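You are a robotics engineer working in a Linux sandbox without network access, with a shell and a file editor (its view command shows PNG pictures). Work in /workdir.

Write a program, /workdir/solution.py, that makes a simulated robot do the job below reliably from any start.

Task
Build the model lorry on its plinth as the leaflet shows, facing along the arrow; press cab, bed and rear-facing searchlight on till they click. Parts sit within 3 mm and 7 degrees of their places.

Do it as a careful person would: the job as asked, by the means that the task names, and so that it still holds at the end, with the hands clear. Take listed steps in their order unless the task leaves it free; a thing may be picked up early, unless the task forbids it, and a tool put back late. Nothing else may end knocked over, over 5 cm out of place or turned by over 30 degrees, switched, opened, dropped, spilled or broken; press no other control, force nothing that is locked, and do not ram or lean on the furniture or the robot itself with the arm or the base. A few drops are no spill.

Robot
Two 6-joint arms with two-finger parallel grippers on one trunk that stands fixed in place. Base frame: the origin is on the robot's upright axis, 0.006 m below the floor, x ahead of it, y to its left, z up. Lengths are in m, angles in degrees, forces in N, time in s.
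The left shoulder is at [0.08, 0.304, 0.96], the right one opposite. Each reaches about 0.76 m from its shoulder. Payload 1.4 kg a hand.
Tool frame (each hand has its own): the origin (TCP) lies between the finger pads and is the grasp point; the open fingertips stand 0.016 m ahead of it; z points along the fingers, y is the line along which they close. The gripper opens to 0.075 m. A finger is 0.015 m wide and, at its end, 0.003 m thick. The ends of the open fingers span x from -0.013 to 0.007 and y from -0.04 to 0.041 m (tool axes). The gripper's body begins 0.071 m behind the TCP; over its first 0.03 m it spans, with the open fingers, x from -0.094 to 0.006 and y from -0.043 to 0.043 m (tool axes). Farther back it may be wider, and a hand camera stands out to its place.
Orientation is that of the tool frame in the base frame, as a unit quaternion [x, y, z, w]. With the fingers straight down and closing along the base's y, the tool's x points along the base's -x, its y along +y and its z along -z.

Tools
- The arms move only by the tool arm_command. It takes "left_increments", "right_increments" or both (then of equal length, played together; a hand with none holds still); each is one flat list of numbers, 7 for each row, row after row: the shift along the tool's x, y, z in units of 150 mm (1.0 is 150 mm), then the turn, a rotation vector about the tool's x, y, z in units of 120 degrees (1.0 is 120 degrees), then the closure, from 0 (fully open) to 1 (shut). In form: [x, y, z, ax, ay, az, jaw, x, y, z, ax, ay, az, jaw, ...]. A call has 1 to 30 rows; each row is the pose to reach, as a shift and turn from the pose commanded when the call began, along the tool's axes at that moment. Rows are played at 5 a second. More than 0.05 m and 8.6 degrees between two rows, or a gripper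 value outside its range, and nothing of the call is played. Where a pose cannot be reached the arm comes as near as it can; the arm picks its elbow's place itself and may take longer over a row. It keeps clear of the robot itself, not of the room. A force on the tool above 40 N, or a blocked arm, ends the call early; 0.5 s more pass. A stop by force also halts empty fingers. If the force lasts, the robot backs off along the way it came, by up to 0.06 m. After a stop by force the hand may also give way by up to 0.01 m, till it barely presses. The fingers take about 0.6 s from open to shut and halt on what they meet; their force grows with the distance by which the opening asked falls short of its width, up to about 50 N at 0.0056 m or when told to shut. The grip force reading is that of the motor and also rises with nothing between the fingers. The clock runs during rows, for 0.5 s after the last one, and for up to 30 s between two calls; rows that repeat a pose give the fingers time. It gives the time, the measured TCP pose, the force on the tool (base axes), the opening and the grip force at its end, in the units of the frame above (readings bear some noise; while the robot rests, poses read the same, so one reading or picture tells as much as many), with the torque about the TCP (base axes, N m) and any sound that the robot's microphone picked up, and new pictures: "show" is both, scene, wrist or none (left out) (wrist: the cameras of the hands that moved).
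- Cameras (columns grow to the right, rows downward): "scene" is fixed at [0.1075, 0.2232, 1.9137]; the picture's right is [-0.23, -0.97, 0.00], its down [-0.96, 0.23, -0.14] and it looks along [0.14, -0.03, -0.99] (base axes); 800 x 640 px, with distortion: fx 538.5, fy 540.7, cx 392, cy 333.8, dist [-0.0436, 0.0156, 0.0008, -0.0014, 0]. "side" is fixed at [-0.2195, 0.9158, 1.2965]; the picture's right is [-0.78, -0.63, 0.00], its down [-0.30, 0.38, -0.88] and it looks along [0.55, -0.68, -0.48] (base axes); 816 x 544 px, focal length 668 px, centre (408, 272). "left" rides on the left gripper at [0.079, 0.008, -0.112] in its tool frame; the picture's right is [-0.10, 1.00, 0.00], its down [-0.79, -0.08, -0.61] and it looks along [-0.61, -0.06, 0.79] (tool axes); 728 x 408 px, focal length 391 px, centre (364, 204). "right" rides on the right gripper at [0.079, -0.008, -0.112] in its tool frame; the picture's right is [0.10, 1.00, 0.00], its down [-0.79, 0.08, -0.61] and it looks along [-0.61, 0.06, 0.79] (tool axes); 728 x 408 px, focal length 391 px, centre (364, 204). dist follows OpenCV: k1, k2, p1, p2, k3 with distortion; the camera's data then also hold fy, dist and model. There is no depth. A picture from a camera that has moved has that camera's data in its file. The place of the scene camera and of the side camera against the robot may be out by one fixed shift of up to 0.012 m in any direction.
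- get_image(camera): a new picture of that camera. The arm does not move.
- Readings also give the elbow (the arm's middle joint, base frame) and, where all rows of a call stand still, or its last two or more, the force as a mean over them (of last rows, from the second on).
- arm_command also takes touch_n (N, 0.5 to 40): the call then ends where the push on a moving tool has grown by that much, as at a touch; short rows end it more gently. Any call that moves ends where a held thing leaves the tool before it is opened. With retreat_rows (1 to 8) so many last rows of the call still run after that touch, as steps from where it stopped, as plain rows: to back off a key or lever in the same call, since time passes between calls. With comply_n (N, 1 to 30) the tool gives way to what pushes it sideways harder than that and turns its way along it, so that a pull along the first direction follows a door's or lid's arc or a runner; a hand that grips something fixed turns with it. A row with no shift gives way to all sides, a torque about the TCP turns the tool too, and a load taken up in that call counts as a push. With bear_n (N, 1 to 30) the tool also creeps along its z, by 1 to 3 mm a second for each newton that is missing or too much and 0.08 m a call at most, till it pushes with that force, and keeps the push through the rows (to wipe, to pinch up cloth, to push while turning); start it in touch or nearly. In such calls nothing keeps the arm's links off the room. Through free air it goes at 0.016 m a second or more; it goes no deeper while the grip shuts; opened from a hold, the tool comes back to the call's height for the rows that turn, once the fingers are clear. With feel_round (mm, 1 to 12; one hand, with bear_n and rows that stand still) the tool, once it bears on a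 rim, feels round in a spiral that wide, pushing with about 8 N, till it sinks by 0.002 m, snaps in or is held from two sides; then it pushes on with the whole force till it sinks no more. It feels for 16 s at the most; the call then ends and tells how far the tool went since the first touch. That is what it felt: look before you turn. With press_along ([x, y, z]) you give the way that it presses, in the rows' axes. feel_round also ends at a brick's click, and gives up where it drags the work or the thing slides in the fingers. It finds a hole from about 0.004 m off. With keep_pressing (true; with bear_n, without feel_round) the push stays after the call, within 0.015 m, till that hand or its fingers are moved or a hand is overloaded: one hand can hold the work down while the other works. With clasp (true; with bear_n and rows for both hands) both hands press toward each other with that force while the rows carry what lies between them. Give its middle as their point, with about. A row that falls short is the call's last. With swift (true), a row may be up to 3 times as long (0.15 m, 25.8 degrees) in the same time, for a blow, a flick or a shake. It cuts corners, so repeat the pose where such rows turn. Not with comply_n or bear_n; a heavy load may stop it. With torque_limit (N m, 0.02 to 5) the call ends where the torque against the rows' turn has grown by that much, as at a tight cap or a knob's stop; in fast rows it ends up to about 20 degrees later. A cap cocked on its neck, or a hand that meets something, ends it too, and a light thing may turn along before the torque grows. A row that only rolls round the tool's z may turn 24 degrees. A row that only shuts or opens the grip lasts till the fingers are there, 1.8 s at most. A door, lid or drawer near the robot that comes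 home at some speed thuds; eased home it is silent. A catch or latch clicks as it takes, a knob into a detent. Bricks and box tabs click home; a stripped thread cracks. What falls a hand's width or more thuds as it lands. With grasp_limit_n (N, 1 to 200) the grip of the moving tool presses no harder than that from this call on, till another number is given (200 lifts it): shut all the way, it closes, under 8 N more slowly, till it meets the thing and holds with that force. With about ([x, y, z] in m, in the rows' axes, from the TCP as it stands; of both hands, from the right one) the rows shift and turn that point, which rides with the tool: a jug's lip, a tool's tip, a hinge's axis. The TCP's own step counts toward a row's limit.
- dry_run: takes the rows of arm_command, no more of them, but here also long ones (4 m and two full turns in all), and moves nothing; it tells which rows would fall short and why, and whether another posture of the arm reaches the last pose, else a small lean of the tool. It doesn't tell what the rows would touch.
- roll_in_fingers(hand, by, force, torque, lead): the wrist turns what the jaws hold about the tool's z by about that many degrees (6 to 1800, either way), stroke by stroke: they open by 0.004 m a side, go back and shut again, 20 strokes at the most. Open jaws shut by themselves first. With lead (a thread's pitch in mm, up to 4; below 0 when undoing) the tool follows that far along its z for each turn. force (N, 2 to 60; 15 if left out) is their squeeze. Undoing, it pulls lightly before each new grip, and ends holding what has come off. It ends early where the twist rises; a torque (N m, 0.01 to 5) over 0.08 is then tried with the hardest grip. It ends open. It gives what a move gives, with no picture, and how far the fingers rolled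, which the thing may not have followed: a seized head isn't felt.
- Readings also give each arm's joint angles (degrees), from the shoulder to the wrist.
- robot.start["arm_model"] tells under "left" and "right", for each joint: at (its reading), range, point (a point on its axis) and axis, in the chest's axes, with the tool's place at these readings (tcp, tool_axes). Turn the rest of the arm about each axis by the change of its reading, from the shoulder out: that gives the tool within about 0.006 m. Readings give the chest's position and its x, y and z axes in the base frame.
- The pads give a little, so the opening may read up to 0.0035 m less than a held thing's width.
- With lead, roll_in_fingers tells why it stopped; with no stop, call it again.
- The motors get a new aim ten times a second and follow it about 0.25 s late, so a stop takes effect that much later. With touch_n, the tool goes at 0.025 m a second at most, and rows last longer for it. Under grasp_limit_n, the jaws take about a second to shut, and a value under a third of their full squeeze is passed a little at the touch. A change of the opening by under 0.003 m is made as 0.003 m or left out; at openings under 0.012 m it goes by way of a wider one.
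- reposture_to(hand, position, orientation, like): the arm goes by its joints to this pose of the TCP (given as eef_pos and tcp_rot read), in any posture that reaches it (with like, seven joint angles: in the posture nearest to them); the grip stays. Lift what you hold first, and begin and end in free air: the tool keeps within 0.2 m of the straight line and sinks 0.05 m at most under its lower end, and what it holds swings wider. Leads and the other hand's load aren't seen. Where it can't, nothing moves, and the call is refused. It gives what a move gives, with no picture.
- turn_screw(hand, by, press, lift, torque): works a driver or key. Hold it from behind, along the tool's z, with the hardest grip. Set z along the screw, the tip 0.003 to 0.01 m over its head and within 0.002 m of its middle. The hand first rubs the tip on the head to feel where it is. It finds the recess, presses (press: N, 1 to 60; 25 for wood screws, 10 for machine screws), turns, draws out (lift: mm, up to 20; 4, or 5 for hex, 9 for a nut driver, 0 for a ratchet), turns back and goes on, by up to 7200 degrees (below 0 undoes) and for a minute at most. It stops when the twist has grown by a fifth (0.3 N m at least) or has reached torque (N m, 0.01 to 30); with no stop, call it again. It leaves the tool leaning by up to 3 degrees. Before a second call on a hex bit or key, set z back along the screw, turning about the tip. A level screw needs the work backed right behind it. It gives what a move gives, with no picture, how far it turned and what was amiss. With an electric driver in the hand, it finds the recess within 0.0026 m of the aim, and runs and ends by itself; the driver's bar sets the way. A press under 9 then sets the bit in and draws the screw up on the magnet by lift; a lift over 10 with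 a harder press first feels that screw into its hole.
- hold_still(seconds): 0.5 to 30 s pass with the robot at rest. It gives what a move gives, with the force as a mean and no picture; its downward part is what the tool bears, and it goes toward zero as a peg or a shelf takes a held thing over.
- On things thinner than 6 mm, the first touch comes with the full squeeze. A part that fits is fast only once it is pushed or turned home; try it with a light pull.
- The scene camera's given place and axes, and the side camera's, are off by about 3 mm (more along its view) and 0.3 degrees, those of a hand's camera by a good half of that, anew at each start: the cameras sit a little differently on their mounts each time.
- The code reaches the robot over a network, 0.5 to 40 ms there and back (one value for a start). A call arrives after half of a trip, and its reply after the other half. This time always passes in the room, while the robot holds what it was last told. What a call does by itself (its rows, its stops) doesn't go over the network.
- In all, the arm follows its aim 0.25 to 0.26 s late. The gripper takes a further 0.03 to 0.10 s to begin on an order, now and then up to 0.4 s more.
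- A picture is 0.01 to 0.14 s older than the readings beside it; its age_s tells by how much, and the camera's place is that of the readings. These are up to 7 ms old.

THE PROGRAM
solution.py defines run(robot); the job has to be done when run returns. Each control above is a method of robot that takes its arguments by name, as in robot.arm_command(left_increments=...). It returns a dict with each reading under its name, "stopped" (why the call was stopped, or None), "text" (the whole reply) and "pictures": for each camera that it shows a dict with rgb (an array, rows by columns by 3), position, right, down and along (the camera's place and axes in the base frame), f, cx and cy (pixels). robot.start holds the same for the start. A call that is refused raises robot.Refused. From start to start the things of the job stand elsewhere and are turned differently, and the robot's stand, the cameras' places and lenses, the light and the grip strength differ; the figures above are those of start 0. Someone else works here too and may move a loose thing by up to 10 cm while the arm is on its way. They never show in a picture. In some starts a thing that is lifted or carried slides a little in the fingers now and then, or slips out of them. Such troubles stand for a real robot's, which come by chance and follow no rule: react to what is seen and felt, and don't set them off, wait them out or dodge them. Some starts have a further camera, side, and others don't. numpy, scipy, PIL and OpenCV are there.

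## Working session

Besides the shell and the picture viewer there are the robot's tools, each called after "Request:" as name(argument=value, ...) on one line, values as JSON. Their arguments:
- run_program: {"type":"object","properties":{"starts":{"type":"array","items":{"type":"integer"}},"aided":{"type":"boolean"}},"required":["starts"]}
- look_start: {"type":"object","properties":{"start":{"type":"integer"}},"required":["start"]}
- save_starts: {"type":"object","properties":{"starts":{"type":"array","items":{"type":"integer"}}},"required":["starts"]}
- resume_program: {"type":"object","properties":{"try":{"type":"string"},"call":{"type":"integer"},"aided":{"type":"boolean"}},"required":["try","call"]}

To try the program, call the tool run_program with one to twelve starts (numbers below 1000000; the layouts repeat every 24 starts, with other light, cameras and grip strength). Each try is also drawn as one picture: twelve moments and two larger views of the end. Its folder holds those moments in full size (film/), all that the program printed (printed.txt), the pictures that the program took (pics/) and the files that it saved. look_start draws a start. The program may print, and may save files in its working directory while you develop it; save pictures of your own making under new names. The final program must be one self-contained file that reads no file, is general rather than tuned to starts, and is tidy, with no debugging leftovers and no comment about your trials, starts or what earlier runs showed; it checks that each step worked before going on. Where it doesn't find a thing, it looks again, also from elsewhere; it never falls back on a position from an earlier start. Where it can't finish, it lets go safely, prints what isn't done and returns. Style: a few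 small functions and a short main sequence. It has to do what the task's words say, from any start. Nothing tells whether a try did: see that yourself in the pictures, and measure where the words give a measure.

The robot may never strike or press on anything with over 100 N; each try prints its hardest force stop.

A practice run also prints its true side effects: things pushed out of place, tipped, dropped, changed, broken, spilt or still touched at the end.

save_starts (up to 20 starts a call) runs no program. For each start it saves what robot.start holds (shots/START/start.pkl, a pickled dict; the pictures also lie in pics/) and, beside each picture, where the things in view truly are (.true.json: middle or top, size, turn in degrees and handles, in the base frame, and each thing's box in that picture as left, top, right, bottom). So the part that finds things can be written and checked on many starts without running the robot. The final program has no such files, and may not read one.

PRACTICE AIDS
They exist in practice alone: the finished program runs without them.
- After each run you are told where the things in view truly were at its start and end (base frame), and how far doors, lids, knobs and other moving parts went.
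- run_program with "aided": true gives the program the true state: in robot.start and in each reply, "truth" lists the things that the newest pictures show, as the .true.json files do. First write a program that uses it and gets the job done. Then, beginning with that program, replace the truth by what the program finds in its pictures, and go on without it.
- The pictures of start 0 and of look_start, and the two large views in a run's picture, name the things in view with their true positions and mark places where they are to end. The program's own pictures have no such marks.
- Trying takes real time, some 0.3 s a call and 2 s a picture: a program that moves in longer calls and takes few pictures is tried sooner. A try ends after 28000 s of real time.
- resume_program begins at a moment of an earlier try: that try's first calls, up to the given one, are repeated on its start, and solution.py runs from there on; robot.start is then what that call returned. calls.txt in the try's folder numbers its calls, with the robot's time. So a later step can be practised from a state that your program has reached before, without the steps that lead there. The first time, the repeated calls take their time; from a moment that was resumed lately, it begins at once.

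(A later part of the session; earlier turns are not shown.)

```bash
cd /workdir && cat src/e_arm.py src/f_bench.py
```

```text
# ---------------------------------------------------------------- the arms

LIMITS = np.radians([[-148, -88, 14, -88, -88, -118], [148, 118, 175, 88, 88, 118]])
AXES = (2, 1, 1, 1, 0, 2)
LINKS = np.array([(0, 0, 0), (20, 0, 0), (0, 0, 264), (-60, 0, 245), (0, 0, 74), (0, 0, 0)], float)
TCP = np.array([44, 0, 166.4])
LINK_WEIGHTS = (14, 10, 4.5, 4, 7.5)
STIFFNESS = np.array([80, 80, 80, 10, 10, 10]) * 1000.0
BACKLASH = np.radians([0.16, 0.02, 0.02, 0.05, 0.05, 0.04])
GIVE = np.array([0.05, 0.04, 0.04, 0.06, 0.06, 0.05])
FRICTION = np.radians([0.3, 1.5, 1.0, 0.7, 0.7, 0.65])
SCATTER = np.radians([0.1, 0.4, 0.25, 0.15, 0.15, 0.15])
FINGER_SECTIONS = [(16, (-7, 5), 3), (0, (-17, 6), 7), (-28, (-38, 7), 12), (-55, (-90, 8), 22), (-69, (-98, 8), 23)]
FINGERS = [Shape([Solid([(x, s * y, z) for z, xs, thick in ends for x in xs for y in (0, thick)], BLACK)
                  for ends in zip(FINGER_SECTIONS, FINGER_SECTIONS[1:])]) for s in (1, -1)]
HAND = Shape([box((-94, 8), both(48), (-84, -63), BLACK), lathe([(30, -197), (30, -84)], BLACK, shift(-44), 8),
              box((-20, 75), both(10), (-127, -118), BLACK),
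              box(both(11), both(19), both(11), BLACK, shift(87.5, 0, -124) @ turn(Y, -38))])
LIMBS = {1: Shape([box(both(40), both(45), (-40, 304), WHITE)]),
         2: Shape([box((-98, -24), both(38), (-10, 280), WHITE), box((-98, 40), both(45), (-40, 70), BLACK)]),
         3: Shape([box((-85, 32), both(36), (-32, 106), BLACK)])}
STAND = Shape([box((-80, 158), both(445), (795, 862), BLACK), box((-85, 5), both(45), (862, 1500), BLACK)]
              + [box(both(42, 60), both(42, y), (862, 960), BLACK) for y in both(300)])


def link_poses(base, joints):
    """Poses of the six links and of the tool, for any array of joint angles."""
    T, poses = shift(*base), []
    for k, axis in enumerate(AXES):
        step = np.tile(shift(*LINKS[k]), joints.shape[:-1] + (1, 1))
        a, b = (axis + 1) % 3, (axis + 2) % 3
        step[..., a, a] = step[..., b, b] = np.cos(joints[..., k])
        step[..., b, a], step[..., a, b] = np.sin(joints[..., k]), -np.sin(joints[..., k])
        T = T @ step
        poses.append(T)
    return poses + [T @ shift(*TCP)]


def joints_for(base, tools):
    """Joint angles with the elbow up for any array of tool poses; out of reach, the elbow is past its limit."""
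    wrist = tools[..., :3, 3] - tools[..., :3, :3] @ TCP - base
    swing = np.arctan2(wrist[..., 1], wrist[..., 0])
    cos, sin = np.cos(swing)[..., None], np.sin(swing)[..., None]
    out, across = cos * tools[..., 0, :3] + sin * tools[..., 1, :3], cos * tools[..., 1, :3] - sin * tools[..., 0, :3]
    pitch = np.arctan2(-out[..., 2], -tools[..., 2, 2]) + np.pi
    r = norm(wrist[..., :2], axis=-1) - LINKS[1, 0] - LINKS[4, 2] * np.sin(pitch)
    z = wrist[..., 2] - LINKS[4, 2] * np.cos(pitch)
    upper, fore = LINKS[2, 2], norm(LINKS[3])
    bend = np.arccos(np.clip((r * r + z * z - upper ** 2 - fore ** 2) / (2 * upper * fore), -1, 1))
    shoulder = np.arctan2(r, z) - np.arctan2(fore * np.sin(bend), upper + fore * np.cos(bend))
    elbow = bend - np.arctan2(LINKS[3, 0], LINKS[3, 2])
    return np.stack([swing, shoulder, elbow, pitch - shoulder - elbow, -np.arcsin(np.clip(across[..., 2], -1, 1)),
                     np.arctan2(across[..., 0], across[..., 1])], -1)


def twists(links, pivot):
    """The step about the pivot that each joint makes as it turns, as the columns of a matrix."""
    axes = np.stack([link[..., :3, axis] for link, axis in zip(links, AXES)], -2)
    places = np.stack([link[..., :3, 3] for link in links[:6]], -2)
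    return np.concatenate([np.cross(axes, pivot[..., None, :] - places), axes], -1).swapaxes(-1, -2)


def weight_torques(links):
    torques = 0
    for k, weight in enumerate(LINK_WEIGHTS, 1):
        middle = (links[k][..., :3, 3] + links[k + 1][..., :3, 3]) / 2
        torques -= weight / 1000 * twists(links, middle)[..., 2, :] * (np.arange(6) <= k)
    return torques


def leeway(joints):
    """Degrees by which each joint stays inside its range."""
    return np.degrees(np.minimum(joints - LIMITS[0], LIMITS[1] - joints))


class Trouble(Exception):
    """A step did not work."""


class Arm(Frame):
    """The frame is the tool's true pose: the read joints, their learnt errors, and a little slack."""
    SLACK = spread(0.8, 0.16)
    SUBSETS = np.array(list(itertools.product((0, 1), repeat=6)))[1:]

    def __init__(self, belief, robot, side):
        super().__init__(belief, None, SAME, self.SLACK)
        self.robot, self.side, self.outward = robot, side, 1 if side == "left" else -1
        self.base = np.array([60, 300 * self.outward, 960.0])
        sizes = np.r_[np.radians([1.8, 0.9, 0.9, 2.8, 2.5, 2.8, 0.001, 0.03, 0.03, 0.1, 0.15, 0.2]), 15, 15, 15, np.radians([1, 1.5, 2])]
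        self.error_slot = belief.add(np.diag(sizes ** 2))
        self.errors = np.r_[np.zeros(6), np.radians([0, 0.03, 0.03, 0.48, 0.4, 0.4]), np.zeros(6)]
        self.friction, self.bias = FRICTION, np.radians([0, -0.25, -0.15, 0, 0, 0])
        self.read = self.aim = self.taken_up = self.reading(robot.start)
        self.jaw, self.opening, self.clicks = 0.0, WIDEST, 0
        self.note(robot.start)
        self.lens = Picture(robot.start["pictures"][side])
        self.camera = Frame(belief, self, inv(link_poses(self.base, self.read)[-1]) @ self.lens.T, spread((1.6, 1.2, 2.2), 0.2))
        self.assume_calibrated()

    def assume_calibrated(self):
        """With the fingers straight down, the errors leave the fingertips within some millimetres of the reading."""
        for x, y in itertools.product((220, 400), (-220, 150)):
            tool = shift(*self.base + (x, y * self.outward, -130)) @ turn(Y, 180)
            joints, H = joints_for(self.base, tool), np.zeros((3, len(self.belief.cov)))
            H[:, self.error_slot] = self.jacobian(joints, tool[:3, 3])[:3] @ self.misreading(joints)[1]
            self.belief.absorb(H, np.eye(3) / 6 ** 2, -H[:, self.error_slot] @ self.errors / 6 ** 2, np.zeros((3, 3)))

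    def misreading(self, joints, towards=1, rounds=2):
        """True less read angles, from the read ones (towards 1) or the true ones (-1), and its slope by the errors.

        The errors are each joint's zero, its sag under weight, and a shift and turn of the whole arm. The joints
        stand in for that shift and turn, but by no more than a limit, which tells near full stretch.
        """
        sag = np.eye(6) * weight_torques(link_poses(self.base, joints))[..., None]
        own, whole = self.errors[:6] + sag @ self.errors[6:12], 0
        for _ in range(rounds):
            links = link_poses(self.base, np.maximum(joints + towards * whole / 2 + min(towards, 0) * own, LIMITS[0] + 0.03))
            slope = np.linalg.inv(twists(links, self.base))
            whole = slope @ self.errors[12:]
            size = np.maximum(norm(whole, axis=-1, keepdims=True) / 0.19, 1)
            whole = whole / size
        unit = whole * (size > 1) / 0.19
        slope = (slope - unit[..., None] * (unit[..., None, :] @ slope)) / size[..., None]
        return own + whole, np.concatenate([np.eye(6) + 0 * sag, sag, slope], -1)

    def room(self, joints):
        """Degrees by which both the true and the read angles stay inside their ranges."""
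        room = leeway(joints)
        some = room.min(-1) > 0
        room[some] = np.minimum(room[some], leeway(joints[some] - self.misreading(joints[some], -1, 1)[0]))
        return room

    def jacobian(self, joints, pivot):
        return twists(link_poses(self.base, joints), pivot)

    def reading(self, reply):
        """The joint angles, refined by the finer reading of the tool."""
        get = lambda name: np.array(reply[f"{self.side}_{name}"])
        mirror = np.array([-self.outward, 1, 1, 1, -self.outward, -self.outward])
        read = np.radians(get("joint angles")[[0, 1, 3, 4, 5, 6]] - (0, 0, 0, 0, 90, 0)) * mirror
        tool = pose(Rotation.from_quat(get("tcp_rot")).as_matrix(), 1000 * get("eef_pos"))
        J = self.jacobian(read, tool[:3, 3])
        weighted = J.T @ np.linalg.inv(spread(0.13, 0.045))
        miss = between(link_poses(self.base, read)[-1], tool)
        return read + np.linalg.solve(weighted @ J + np.eye(6) / np.radians(0.035) ** 2, weighted @ miss)

    def note(self, reply):
        read = self.reading(reply)
        kept = np.exp(-(np.degrees(norm(read - self.read)) + 0.2) / 50)
        self.local = nudged(SAME, kept * between(SAME, self.local))
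        self.belief.fade(self.slot, kept, (1 - kept ** 2) * self.SLACK)
        self.read, self.gap = read, 1000 * float(reply[f"{self.side}_finger_gap"])
        self.taken_up = np.clip(self.taken_up, read - BACKLASH, read + BACKLASH)
        self.clicks += any(sound in reply["text"].partition("heard")[2] for sound in ("snap", "click"))
        trace("note", self, reply)
        self.correct(np.zeros(len(self.belief.cov)))

    def correct(self, errors):
        super().correct(errors)
        self.errors = self.errors + errors[self.error_slot]
        self.misread, self.terms = self.misreading(self.read)
        self.joints = self.taken_up - GIVE * (self.aim - self.read) + self.misread
        self.links = link_poses(self.base, self.joints)

    @property
    def carrier(self):
        return self.links[-1]

    def motion(self, pivot):
        H = super().motion(pivot)
        H[:, self.error_slot] = self.jacobian(self.joints, pivot) @ self.terms
        return H

    @contextlib.contextmanager
    def imagined_at(self, tool):
        links, self.links = self.links, link_poses(self.base, joints_for(self.base, tool))
        try:
            yield
        finally:
            self.links = links

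    def bodies(self):
        fingers = [(finger, self.T @ shift(0, s * self.gap / 2)) for finger, s in zip(FINGERS, (1, -1))]
        return fingers + [(HAND, self.T)] + [(shape, self.links[k]) for k, shape in LIMBS.items()]

    def play(self, aims):
        """Sends joint aims as rows of tool poses, with more rows where the steps are too long."""
        rows = [self.aim]
        for aim in np.clip(aims, LIMITS[0] + 0.005, LIMITS[1] - 0.005):
            mm, degrees = apart(*link_poses(self.base, np.array([rows[-1], aim]))[-1])
            rows += list(np.linspace(rows[-1], aim, int(max(mm / 42, degrees / 7.5, np.abs(aim - rows[-1]).max() / 0.14)) + 2)[1:])
        for first in range(0, len(rows) - 1, 30):
            tools = link_poses(self.base, np.array(rows[first:first + 31]))[-1]
            steps = [np.r_[T[:3, 3] / 150, np.degrees(rotvec(T)) / 120, self.jaw] for T in inv(tools[0]) @ tools[1:]]
            reply = self.robot.arm_command(**{f"{self.side}_increments": np.ravel(steps).tolist()})
            self.aim = self.reading(reply) if reply["stopped"] else rows[first + len(steps)]
            self.note(reply)
            if reply["stopped"]:
                raise Trouble(f"the {self.side} arm was stopped: {reply['stopped']}")

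    def lead(self, reads, ahead):
        """Leads the joints through these readings, each one ahead of its friction, and then takes the load off."""
        ways = np.tanh(np.diff(np.r_[[self.read], reads], axis=0) / np.radians(0.04))
        aims = reads + self.bias + ways * ahead
        self.play([*aims, aims[-1], reads[-1] + self.bias])

    def follow(self, path):
        self.lead(path - self.misreading(path, -1)[0], 0.85 * self.friction)

    def glide(self, goal, step=10):
        """Moves the tool along a straight line."""
        start, way = self.T, between(self.T, goal)
        count = int(max(norm(way[:3]), 150 * norm(way[3:])) / step) + 1
        path = joints_for(self.base, np.array([nudged(start, way * (k + 1) / count) for k in range(count)]) @ inv(self.local))
        if leeway(path).min() < -4:
            raise Trouble(f"the {self.side} arm does not reach")
        self.follow(path)

    def settle(self, goal, weights, tries=25):
        """Steps as few joints as will do till the weighted miss is below 1; returns the number of steps."""
        extra = np.zeros(6)
        for count in range(tries):
            miss = weights @ between(self.T, goal)
            trace("settle", miss)
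            if norm(miss) < 1 + 0.04 * count:
                break
            A = (weights @ self.jacobian(self.joints, self.T[:3, 3])) * self.SUBSETS[:, None]
            steps = np.linalg.pinv(A) @ miss
            left = norm(miss - np.einsum("sij,sj->si", A, steps), axis=1) + (leeway(self.read + 1.2 * steps) < 1).any(1)
            step = steps[(norm(A * SCATTER, axis=(1, 2)) + left + 20 * np.maximum(left - 0.75 - 0.03 * count, 0)).argmin()]
            step, before = np.clip(step, -0.06, 0.06) * (np.abs(step) > 1e-6), self.read
            step += (step != 0) * (self.taken_up - self.read + np.sign(step) * BACKLASH)
            self.lead([before + step], self.friction + extra)
            trace("data", self.side, step, self.read - before, self.bias, self.friction, extra)
            stuck = np.abs(self.read - before) < 0.3 * np.abs(step)
            short = np.clip(before + step - self.read + np.sign(step) * extra, -0.01, 0.01) * (step != 0) * ~stuck
            self.bias = self.bias + 0.25 * short
            self.friction = np.clip(self.friction + 0.2 * short * np.sign(step), FRICTION / 2, FRICTION * 2)
            extra = np.where(stuck, np.minimum(extra + 0.2 * self.friction, FRICTION), 0)
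        return count

    def sink(self, mm, shaking=False):
        """Lowers the tool by the shoulder alone, so that its way is known exactly."""
        aim = self.read + self.bias
        aim[1] += mm / abs(self.jacobian(self.joints, self.T[:3, 3])[2, 1]) + self.friction[1]
        wobble = [(0, 0, 0, np.cos(a), np.sin(a), np.sin(2 * a)) for a in np.arange(8 if shaking else 0) * np.pi / 4]
        self.play([*np.linspace(self.aim, aim, 5)[2:], *[aim + 2 * self.friction * w for w in wobble], aim])

    def bear(self, goal, forces):
        """Aims at the goal and pushes on what is there with each of the forces in turn."""
        way = joints_for(self.base, goal @ inv(self.local)) - self.joints
        share = np.minimum(np.arange(1, len(forces) + 1) / min(len(forces), 4), 1)[:, None]
        push = forces @ self.jacobian(self.joints, apply(self.T, (-1, 0, 8)))[:3] / STIFFNESS
        unloaded = self.joints - self.misread
        self.play(unloaded + self.bias + share * way + np.tanh(way / np.radians(0.2)) * self.friction + (1 + GIVE) * push)

    def relax(self):
        for _ in range(1 + (np.abs(self.aim - self.read).max() > 0.08)):
            self.play(np.linspace(self.aim, self.read + self.bias - GIVE * (self.aim - self.read), 4)[1:])

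    def open_to(self, gap):
        jaw = float(np.clip(1 - gap / WIDEST, 0, 1))
        if jaw != self.jaw:
            self.jaw = jaw
            self.play([self.aim] * 2)


# ---------------------------------------------------------------- the bench

SIDE_BOARD, TAIL_BOARD = board("side board", 100), board("tail board", 67)
MODEL_ERROR = spread(0.12, 0.08)
ARM_DOUBT = spread(4, 0.7)
PLACE_DOUBT = spread((4, 4, 2), (2, 2, 5))


class Bench:
    """The robot and the things on its table."""

    def __init__(self, robot):
        self.robot, self.belief = robot, Belief()
        self.arms = [Arm(self.belief, robot, side) for side in ("left", "right")]
        self.overhead = Frame(self.belief, None, Picture(robot.start["pictures"]["scene"]).T, spread(7, 0.3))
        self.table = Frame(self.belief, None, shift(0, 0, 740), spread((0, 0, 12), 0))
        kinds = [plinth(), leaflet(), bottle(), chassis(), bed(), block(), cab(), spare(), *[axle()] * 3, bonnet(),
                 radiator(), searchlight(), SIDE_BOARD, SIDE_BOARD, TAIL_BOARD]
        self.things = [Thing(self.belief, kind) for kind in kinds]
        self.ground = None

    def all(self, name):
        return [thing for thing in self.things if thing.name == name]

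    def __getitem__(self, name):
        return self.all(name)[0]

    def other(self, arm):
        return self.arms[arm is self.arms[0]]

    def on(self, frame):
        return [thing for thing in self.things if thing.parent is frame]

    def on_table(self, thing):
        return thing.parent is self.table and thing.corners[:, 2].min() < self.table.T[2, 3] + 6

    def bodies(self, without=()):
        things = [(thing.shape, thing.T) for thing in self.things if thing.parent and thing not in without]
        return things + [(STAND, SAME)] + [body for arm in self.arms if arm not in without for body in arm.bodies()]

    def snap(self, arm=None):
        name = arm.side if arm else "scene"
        data = self.robot.get_image(camera=name)["pictures"][name]
        trace("snap", self, name)
        return Picture(data, arm.camera if arm else self.overhead)

    def group(self, thing):
        """The shapes to look for, which include what sits fast on the thing, and all other bodies."""
        riders = self.on(thing) if thing.name in ("slotted block", "chassis") else []
        return [(thing.shape, SAME)] + [(t.shape, t.local) for t in riders], self.bodies([thing] + riders)

    def see(self, picture, thing, doubt, blame=None, least=0.42):
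        """Measures a thing near where it is expected, or as far off as the doubt in it (or in `blame`) allows.

        Returns whether it is there, or None where too little of it would show.
        """
        (members, others), blame = self.group(thing), blame or thing
        H, cov = self.belief.relative(thing, picture.frame)
        fit = Fit(picture, members, thing.T, cov + 4 * MODEL_ERROR, others)
        step = between(thing.T, fit.T)
        surprised = step @ fit.prior @ step > 18
        if fit.count >= 60 and (surprised or fit.score < 0.75):
            axes = np.kron(np.eye(2), blame.carrier[:3, :3])
            other = Fit(picture, members, thing.T, cov + axes @ doubt @ axes.T, others)
            if other.score > max(fit.score + (-0.02 if surprised else 0.04 + 10 / fit.count), least + 15 / fit.count):
                fit, cov = other, cov + axes @ doubt @ axes.T
                blame.loosen(doubt)
                trace("doubted")
        trace("see", picture, thing, fit, (members, others))
        if fit.count >= 30 and fit.score >= least:
            ray = 0.004 * np.r_[thing.centre - picture.eye, 0, 0, 0]
            noise = MODEL_ERROR + np.outer(ray, ray) + 0.003 * np.diag(cov.diagonal())
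            self.belief.absorb(H, fit.info, np.linalg.solve(fit.cov, between(thing.T, fit.T)), noise)
            return True
        return False if fit.count >= 60 else None

    def find(self, picture, thing, rests, around=None, least=0.3):
        """Searches the table, or the part of it around a point, for a thing that lies in one of these ways."""
        search = (LeafletSearch if thing.name == "leaflet" else Search)(picture, *self.group(thing))
        size = thing.shape.hull.radius
        x, y = ((60, 950), both(800)) if around is None else (both(30, c) for c in around[:2])
        step = max(5, size / 14)
        grid = np.stack(np.meshgrid(np.arange(*x, step), np.arange(*y, step), [self.table.T[2, 3]]), -1)
        spots = grid.reshape(-1, 3)
        _, explained, visible = search.at(search.sight(spots + apply(rests[0], thing.shape.hull.centre)).reshape(3, len(grid), -1))
        spots = spots[(visible & (explained < 0.85)).ravel() | (size > 200)]
        guesses = [search.climb(T, lying(step, 9), 100) for rest in rests if len(spots) for T in search.sweep(rest, spots, 12)]
        guesses = [search.polish(T) for T, _ in sorted(guesses, key=lambda guess: -guess[1])[:4 + len(rests)]]
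        T, score = max(guesses, key=lambda guess: guess[1], default=(SAME, 0))
        trace("find", picture, thing, T, score, guesses)
        if score >= least:
            thing.attach(self.table, T, lying(200, 20))
            H, _ = self.belief.relative(thing, picture.frame)
            self.belief.absorb(H, np.linalg.inv(spread((2, 2, 300), (30, 30, 3))), np.zeros(6), MODEL_ERROR)
        return score >= least
```

```bash
cd /workdir && cat src/g_plan.py src/h_look.py
```

```text
# ---------------------------------------------------------------- planning

FINGER_SKINS = [(Shape(f.solids[:2]).skin(6), Shape(f.solids[2:]).skin(16)) for f in FINGERS]
HAND_SKINS = [Shape([solid]).skin(20) for solid in HAND.solids]
LIMB_SKINS = {k: shape.skin(40) for k, shape in LIMBS.items()}
LIMB_SKINS[1] = LIMB_SKINS[1][LIMB_SKINS[1][:, 2] > 150]
GAZES = np.array([turn(Z, yaw) @ turn(Y, 90 + down) @ turn(Z, roll) for yaw, down, roll
                  in itertools.product(range(0, 360, 15), range(15, 86, 10), (0, 120, 150, 180, 210, 240))])


def hand_pieces(tools, gaps):
    """The hand as (points, poses, padding) pieces."""
    pieces = [(points, tools, 4) for points in HAND_SKINS]
    for (tip, root), s in zip(FINGER_SKINS, (1, -1)):
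        poses = tools.copy()
        poses[:, :3, 3] += s * np.reshape(gaps, (-1, 1)) / 2 * tools[:, :3, 1]
        pieces += [(tip, poses, 0), (root, poses, 2)]
    return pieces


def least_gaps(pieces, obstacles, floor, enough):
    """For each pose, how near the pieces come to the obstacles and the floor, up to `enough`."""
    least = np.full(len(pieces[0][1]), float(enough))
    obstacles = [(shape, inv(T)) for shape, T in obstacles]
    for points, poses, padding in pieces:
        middle = (points.min(0) + points.max(0)) / 2
        middles, radius = poses[:, :3] @ np.r_[middle, 1], norm(points - middle, axis=1).max() + padding
        least = np.minimum(least, (poses[:, 2, :3] @ points.T).min(1) + poses[:, 2, 3] - floor - padding)
        for shape, back in obstacles:
            near = shape.hull.box_distance(apply(back, middles)) - radius < np.where(least > -8, least, -np.inf)
            if near.any():
                local = back @ poses[near]
                there = points @ local[:, :3, :3].transpose(0, 2, 1) + local[:, None, :3, 3]
                least[near] = np.minimum(least[near], shape.distance(there, least[near, None] + padding).min(1) - padding)
    return least


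def clearance(bench, arm, joints, gaps, without=(), enough=30):
    """How far the arm, with what it holds, stays from everything else in each posture."""
    links = link_poses(arm.base, joints)
    held = [thing for thing in bench.on(arm) if thing not in without]
    pieces = hand_pieces(links[-1], gaps) + [(points, links[k], 10) for k, points in LIMB_SKINS.items()]
    pieces += [(skin_of(thing.kind), links[-1] @ thing.local, 0) for thing in held]
    return least_gaps(pieces, bench.bodies([arm, *held, *without]), bench.table.T[2, 3], enough)


@functools.cache
def skin_of(kind):
    return kind.shape.skin(10)


@functools.cache
def grips_of(kind):
    """The grips in which the hand touches the part with its pads alone."""
    tools, widths = np.array([g.tool for g in kind.grips]), np.array([g.width for g in kind.grips])
    room = np.min([least_gaps(hand_pieces(tools, widths + more), [(kind.shape, SAME)], -np.inf, 3) for more in (6, 13)], 0)
    return [Grip(g.tool, g.width, g.cost + 3 - r) for g, r in zip(kind.grips, room) if r > 0.9]


def strain(arm, tools):
    """A cost that grows toward the ends of the joints' ranges and is infinite beyond."""
    room = arm.room(joints_for(arm.base, tools)) - (3, 4, 14, 2, 3, 4)
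    return np.where(room > 0, (6, 6, 24, 6, 6, 6) / (np.abs(room) + (2, 2, 5, 2, 2, 2)), np.inf).sum(-1)


def grip_strain(arm, tools):
    """The strain of working at these poses, with room to lift and to draw back, plus a cost for leaning."""
    cost = (np.degrees(np.arccos(np.clip(-tools[..., 2, 2], -1, 1))) / 30) ** 2
    cost[cost > 8] = np.inf
    some = np.isfinite(cost)
    cost[some] += np.max([strain(arm, T) for T in (tools[some], shift(0, 0, 25) @ tools[some], tools[some] @ shift(0, 0, -25))], 0)
    return cost


def grip_costs(bench, thing, places, holds):
    """For each (arm, grip), the least cost of holding the thing at one of these places, and which place that is."""
    costs = np.full((len(holds), len(places)), np.inf)
    for arm in bench.arms:
        rows = np.array([k for k, hold in enumerate(holds) if hold[0] is arm], int)
        if len(rows):
            tools = places @ np.array([holds[k][1].tool for k in rows])[:, None]
            cost = grip_strain(arm, tools)
            some = np.isfinite(cost) & (cost <= cost.min(1, keepdims=True) + 4)
            gaps = np.array([holds[k][1].opening for k in rows])[np.nonzero(some)[0]]
            room = np.min([clearance(bench, arm, joints_for(arm.base, tools[some] @ shift(0, 0, -back)), gaps, [thing, *bench.arms], 15)
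                           for back in (0, 25)], 0)
            cost[some] += np.where(room > 0.9, 8 / np.maximum(room, 0.9), np.inf)
            costs[rows] = np.where(some, cost, np.inf) + [[holds[k][1].cost] for k in rows]
    return costs.min(1), places[costs.argmin(1)]


def free_places(bench, thing):
    """Poses in which the thing could stand on bare table for a while, and a cost for the unsteady or cramped ones."""
    spots = np.stack(np.meshgrid(np.arange(200, 700, 15), np.arange(-600, 600, 15), [bench.table.T[2, 3]]), -1).reshape(-1, 3)
    size = norm(np.sort(thing.shape.hull.half)[1:])
    room = np.min([shape.hull.box_distance(apply(inv(T), spots)) for shape, T in bench.bodies([thing, *bench.arms])], 0)
    room = np.minimum(room, 20 - (spots[:, :2] @ bench.ground[:, :2].T + bench.ground[:, 2]).max(1)) - size
    kept = []
    for k in np.argsort(-room):
        if room[k] > 12 and all(norm(spots[k] - spots[i]) > 50 for i in kept):
            kept.append(k)
    places, costs = [], []
    for rest in thing.kind.rests:
        extent = np.ptp(apply(rest, thing.shape.hull.points), axis=0)
        steady = rest is thing.kind.rests[0] or np.abs(rest[2, :3]).max() > 0.9999
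        for k, yaw in itertools.product(kept if steady else (), range(0, 360, 30)):
            places.append(shift(*spots[k]) @ turn(Z, yaw + 7 * k) @ rest)
            costs.append(0.3 * (extent[2] / extent[:2].min()) ** 2 + 30 / room[k] + norm(spots[k] - thing.centre) / 400)
    return np.array(places).reshape(-1, 4, 4), np.array(costs)


def rough_costs(bench, thing, places):
    """Like grip_costs for every place and hold, but with the table as the only obstacle."""
    grips = grips_of(thing.kind)
    costs = np.full((len(places), len(bench.arms), len(grips)), np.inf)
    _, examples, rest = np.unique(places[:, 2].round(3), axis=0, return_index=True, return_inverse=True)
    for twin in thing.kind.twins:
        tools = twin @ np.array([grip.tool for grip in grips])
        pieces = hand_pieces((places[examples, None] @ tools).reshape(-1, 4, 4), [grip.opening for grip in grips] * len(examples))
        room = least_gaps(pieces, [], bench.table.T[2, 3], 15).reshape(len(examples), -1)[rest.ravel()]
        p, g = np.nonzero(room > 0.9)
        for k, arm in enumerate(bench.arms):
            costs[p, k, g] = np.minimum(costs[p, k, g], grip_strain(arm, places[p] @ tools[g]) + 8 / room[p, g])
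    return (costs + [grip.cost + 0.3 for grip in grips]).reshape(len(places), costs.shape[1] * len(grips))


class Move:
    """An arm takes a thing that lies at `start` in a grip and brings it to `end`."""

    def __init__(self, hold, start, end, final):
        (self.arm, self.grip), self.start, self.end, self.final = hold, start, end, final


def plan(bench, thing, goal, regrip_cost=4):
    """The first move on the easiest way to the goal, which may set the thing down to change grip or hand."""
    twins, holds = thing.kind.twins, list(itertools.product(bench.arms, grips_of(thing.kind)))
    (first, starts), (last, ends) = (grip_costs(bench, thing, T @ twins, holds) for T in (thing.T, goal))
    for rock in (-12, -8, -4, 4, 8, 12) if thing.parent is bench["slotted block"] else ():
        cost, rocked = grip_costs(bench, thing, thing.T @ shift(0, 0, -9) @ turn(X, rock) @ shift(0, 0, 9) @ twins, holds)
        better = cost + abs(rock) / 2 < first
        first[better], starts[better] = cost[better] + abs(rock) / 2, rocked[better]
    direct = (first + last).argmin()
    bound = first[direct] + last[direct]
    if bound > first.min() + last.min() + regrip_cost + 4:
        places, stay = free_places(bench, thing)
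        costs = rough_costs(bench, thing, places)
        checked = {}
        while len(places) and len(checked) < 150:
            total, stops = cheapest_chain(first, costs, stay + regrip_cost, last)
            if total >= bound:
                break
            if all(stop in checked for stop in stops):
                trace("plan", thing, total, [(holds[k], places[p]) for p, k in stops])
                return Move(holds[stops[0][1]], starts[stops[0][1]], checked[stops[0]], False)
            for p, k in set(stops) - set(checked):
                (costs[p, k],), (checked[p, k],) = grip_costs(bench, thing, places[p] @ twins, [holds[k]])
    if not np.isfinite(bound):
        raise Trouble(f"no way to bring the {thing.name} to its place")
    trace("plan", thing, bound, [(holds[direct], ends[direct])])
    return Move(holds[direct], starts[direct], ends[direct], True)


def plan_touch(bench, spot):
    """The arm and the tool pose in which shut fingertips best press down on the origin of the spot."""
    tip, choices = np.array(list(itertools.product((-7, 5), (-3, 3), [16]))), []
    for lean, yaw in itertools.product(range(-40, 41, 10), range(0, 360, 30)):
        tool = turn(X, lean) @ turn(Y, 180) @ turn(Z, yaw)
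        ends = apply(tool, tip)
        choices.append((spot @ shift(*-ends[ends[:, 2] < ends[:, 2].min() + 0.5].mean(0)) @ tool, 2 * abs(np.sin(np.radians(yaw)))))
    tools, costs = np.array([tool for tool, _ in choices]), []
    for arm in bench.arms:
        room = clearance(bench, arm, joints_for(arm.base, shift(0, 0, 6) @ tools), 0, bench.arms, 6)
        costs.append(grip_strain(arm, tools) + [cost for _, cost in choices] + np.where(room > 1.5, 30 / np.maximum(room, 1), np.inf))
    side, best = np.unravel_index(np.argmin(costs), np.shape(costs))
    if not np.isfinite(costs[side][best]):
        raise Trouble("no hand reaches the place to press")
    return bench.arms[side], tools[best]


def cheapest_chain(first, costs, stay, last):
    """The cheapest way by one to three places, and the (place, hold) pairs at which it sets down and takes up."""
    best, holding, steps = (np.inf, []), first, []
    for _ in range(3):
        arriving = holding + costs
        leaving = (arriving.min(1) + stay)[:, None] + costs
        holding = leaving.min(0)
        steps.append((arriving.argmin(1), leaving.argmin(0)))
        hold, stops = (holding + last).argmin(), []
        for arrived_with, left_from in steps[::-1]:
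            place = left_from[hold]
            stops = [(place, arrived_with[place]), (place, hold)] + stops
            hold = arrived_with[place]
        best = min(best, ((holding + last).min(), stops))
    return best


def route(bench, arm, goal, margin=18):
    """Joint angles along a clear way to the goal; near its ends it may be as tight as they are."""
    start = arm.joints
    tight = np.minimum(clearance(bench, arm, np.array([start, goal]), arm.gap), margin) - 1.5
    random, best = np.random.default_rng(0), (-np.inf, None)
    for attempt in range(70):
        rise = min(attempt, 4) * 40 if attempt < 5 else random.uniform(20, 200)
        vias = []
        for end, other in ((start, goal), (goal, start)):
            aside = random.normal(size=3) * (attempt >= 5) * min(4 * attempt, 70)
            via = joints_for(arm.base, shift(*aside[:2], rise) @ link_poses(arm.base, end)[-1])
            via += (other - end) * random.uniform(0, 0.6, 6) * (random.random(6) < 0.3 * (attempt >= 12))
            vias.append(np.clip(via, LIMITS[0] + (0.1, 0.1, 0.3, 0.1, 0.1, 0.1), LIMITS[1] - 0.07) if attempt else end)
        corners = [start, *vias, goal]
        path = np.concatenate([np.linspace(a, b, int(np.abs((b - a) * (1, 1, 1, 0.7, 0.6, 0.45)).max() / 0.04) + 2)[1:]
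                               for a, b in zip(corners, corners[1:])])
        places = link_poses(arm.base, np.r_[[start], path])[-1][:, :3, 3]
        wanted = np.min([t + 0.15 * norm(places[1:] - end, axis=1) for t, end in zip(tight, places[[0, -1]])], 0)
        slack = (clearance(bench, arm, path, arm.gap, enough=margin) - np.minimum(wanted, margin)).min()
        best = max(best, (slack, path), key=lambda pair: pair[0])
        if best[0] >= -0.005 * margin * attempt:
            return best[1]
    raise Trouble(f"no clear way for the {arm.side} arm")


def way_out(bench, arm, tool, ways):
    """The nearest pose on one of the straight ways from the tool pose at which the arm has room to travel."""
    best, lengths = (-np.inf, tool), np.arange(0, 80, 5)
    for rank, way in enumerate(ways):
        tools = np.array([shift(*way * length) @ tool for length in lengths])
        joints = joints_for(arm.base, tools)
        room = clearance(bench, arm, joints, arm.gap, enough=14)
        in_reach = (arm.room(joints) > (0, 0, 8, 0, 0, 0)).all(1)
        fine = np.cumprod((in_reach & (room > min(room[0], 3) - 1)) | ((lengths <= 15) & (rank == 0)))
        worth = np.where(fine, room - 0.02 * np.abs(lengths - 25) - rank, -np.inf)
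        best = max(best, (worth.max(), tools[worth.argmax()]), key=lambda pair: pair[0])
    return best[1]


def viewpoints(bench, arm, points, distance, prefer, margin=20, without=(), unlike=()):
    """Postures, best first, from which the hand's camera sees the points; `prefer` gives a cost for each direction of view."""
    target, mount = points.mean(0), arm.camera.local
    tools = np.concatenate([shift(*target) @ GAZES @ shift(0, 0, -distance * k) @ turn(Y, 25) @ shift(*-mount[:3, 3]) for k in (1, 1.25, 1.5, 1.75)])
    cost = np.concatenate([prefer(GAZES[:, :3, 2]) + k for k in (0, 1.5, 3, 4.5)]) + strain(arm, tools)
    joints, order = joints_for(arm.base, tools), np.zeros(0, int)
    cost += 0.4 * np.abs(joints - arm.joints).max(1) + tools[:, 2, 2] + sum(12 * np.exp(-norm(joints - other, axis=1)) for other in unlike)
    for some in np.array_split(np.argsort(cost)[:np.isfinite(cost).sum()], 10):
        if len(order) < 40 and len(some):
            order = np.r_[order, some[clearance(bench, arm, joints[some], arm.gap, enough=margin) >= margin]][:40]
    others = bench.bodies([arm, *without])
    for k in order:
        eye = (tools[k] @ mount)[:3, 3]
        reach = norm(points - eye, axis=1)
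        cost[k] += 6 * np.mean(cast(others, eye, (points - eye) / reach[:, None])[0] < reach - 3)
    return joints[order[np.argsort(cost[order])]]


# ---------------------------------------------------------------- moving about and looking

def travel(bench, arm, joints, margin=18):
    if np.abs(joints - arm.joints).max() > 0.01:
        arm.follow(route(bench, arm, joints, margin)[::-2][::-1])


def park(bench, arm, swing=105, margin=25):
    joints = np.radians([swing * arm.outward, -15, 115, 72, 0, 0])
    if np.abs(joints - arm.joints).max() > 0.1:
        travel(bench, arm, joints, margin)


def survey(bench):
    """Checks from overhead that the loose things are still in their places, and finds those that are not."""
    for arm in bench.arms:
        park(bench, arm, margin=25 if bench.ground is not None else 50)
    picture = bench.snap()
    for thing in bench.things[3:]:
        if bench.on_table(thing) and Search(picture, *bench.group(thing)).climb(thing.T, lying(4, 3), 60)[1] < 0.1:
            trace("gone", thing.name)
            bench.find(picture, thing, [thing.rest], least=0.2) or bench.find(picture, thing, thing.kind.rests, least=0.2)
    for thing in bench.things[0 if bench.ground is None else 3:]:
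        rests = thing.kind.rests[:1] if bench.ground is None else thing.kind.rests
        if not thing.parent and bench.find(picture, thing, rests, least=0.2):
            for board_, y in zip(bench.things[-3:], (-36, 0, 36)) if thing.name == "slotted block" else ():
                board_.attach(thing, thing.T @ shift(0, y, 22), spread((1, 0.5, 0.3), (3, 0.3, 0.5)))


def inspect(bench, thing):
    """Measures a thing with the nearer hand's camera, and returns that arm."""
    if not thing.parent:
        raise Trouble(f"the {thing.name} is not to be found")
    arm = min(bench.arms, key=lambda arm: norm(arm.base - thing.centre))
    target, used = thing.parent if thing.parent is bench["slotted block"] else thing, []
    arm.open_to(WIDEST)
    for _ in range(2):
        points = apply(target.T, skin_of(target.kind)[::4])
        used.append(viewpoints(bench, arm, points, 190 + target.shape.hull.radius / 2,
                               lambda ahead: 6 * np.abs(ahead[:, 2] + 0.8), without=[target], unlike=used)[0])
        travel(bench, arm, used[-1])
        picture = bench.snap(arm)
        if bench.on_table(target) and not any(bench.find(picture, target, rests, target.centre) for rests in ([target.rest], target.kind.rests)):
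            continue
        if all(bench.see(picture, t, PLACE_DOUBT) for t in dict.fromkeys((target, thing))):
            return arm
    raise Trouble(f"the {thing.name} is not where it was")


def blur(bench, picture, things, pivot):
    """How uncertain a picture would leave the poses of things against one another, as a step about the pivot."""
    cov = 0
    for thing in things:
        members, others = bench.group(thing)
        edges = Edges(picture, members, thing.T, others, 250)
        J = edges.motion @ lever(thing.T[:3, 3] - pivot)
        cov += np.linalg.inv((J.T * edges.worth ** 2) @ J + np.linalg.inv(spread(1.5, 0.5)))
    return cov


def post_watcher(bench, arm, tool, things, pivot):
    """Brings the other hand's camera to where it adds most to the arm's own view from a tool pose; returns who looks."""
    other = bench.other(arm)
    with arm.imagined_at(tool):
        own = arm.lens.taken_from(arm.camera.T)
        known, ray = np.linalg.inv(blur(bench, own, things, pivot)), (pivot - own.eye) / norm(pivot - own.eye)
        postures = viewpoints(bench, other, apply(things[0].T, skin_of(things[0].kind)[::3]), 175 + things[0].shape.hull.radius / 2,
                              lambda ahead: 4 * np.abs(ahead[:, 2] + 0.55) + 3 * np.abs(ahead @ ray), 30, things[:1])[:20]
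        views = [other.lens.taken_from(T @ other.camera.local) for T in link_poses(other.base, postures)[-1]]
        left = [np.linalg.inv(known + np.linalg.inv(blur(bench, view, things, pivot))).diagonal() @ (1, 1, 0.3, 0, 0, 900) * (1 + 0.05 * rank)
                for rank, view in enumerate(views)]
    for posture in postures[np.argsort(left)]:
        if clearance(bench, other, posture[None], WIDEST)[0] > 22:
            other.open_to(WIDEST)
            travel(bench, other, posture, 22)
            return [arm, other]
    return [arm]


def calibrate(bench, arm):
    """Learns the arm's errors by looking at the plinth in postures that differ from one another."""
    base, used = bench["plinth"], []
    for distance in (330, 280, 240, 240, 240, 280, 280, 280):
        margin = 55 if len(used) < 2 else 30
        postures = viewpoints(bench, arm, apply(base.T, skin_of(base.kind)[::20] * (1, 1, 0)), distance,
                              lambda ahead: 3 * np.abs(ahead[:, 2] + 0.8), margin, unlike=used)
        travel(bench, arm, postures[0], margin)
        if bench.see(bench.snap(arm), base, 2 * ARM_DOUBT, arm, 0.65):
            used.append(arm.joints)
        if len(used) == 5:
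            break
    trace("calibrated", arm.side, np.degrees(arm.errors[:6]), arm.errors[12:] * DEG, bench.table.T[2, 3], base.T[:3, 3])


def get_ready(bench):
    survey(bench)
    corners = np.concatenate([thing.corners for thing in bench.things if thing.parent])
    bench.ground = ConvexHull(corners[:, :2]).equations
    for arm in bench.arms:
        calibrate(bench, arm)
        park(bench, arm)
```

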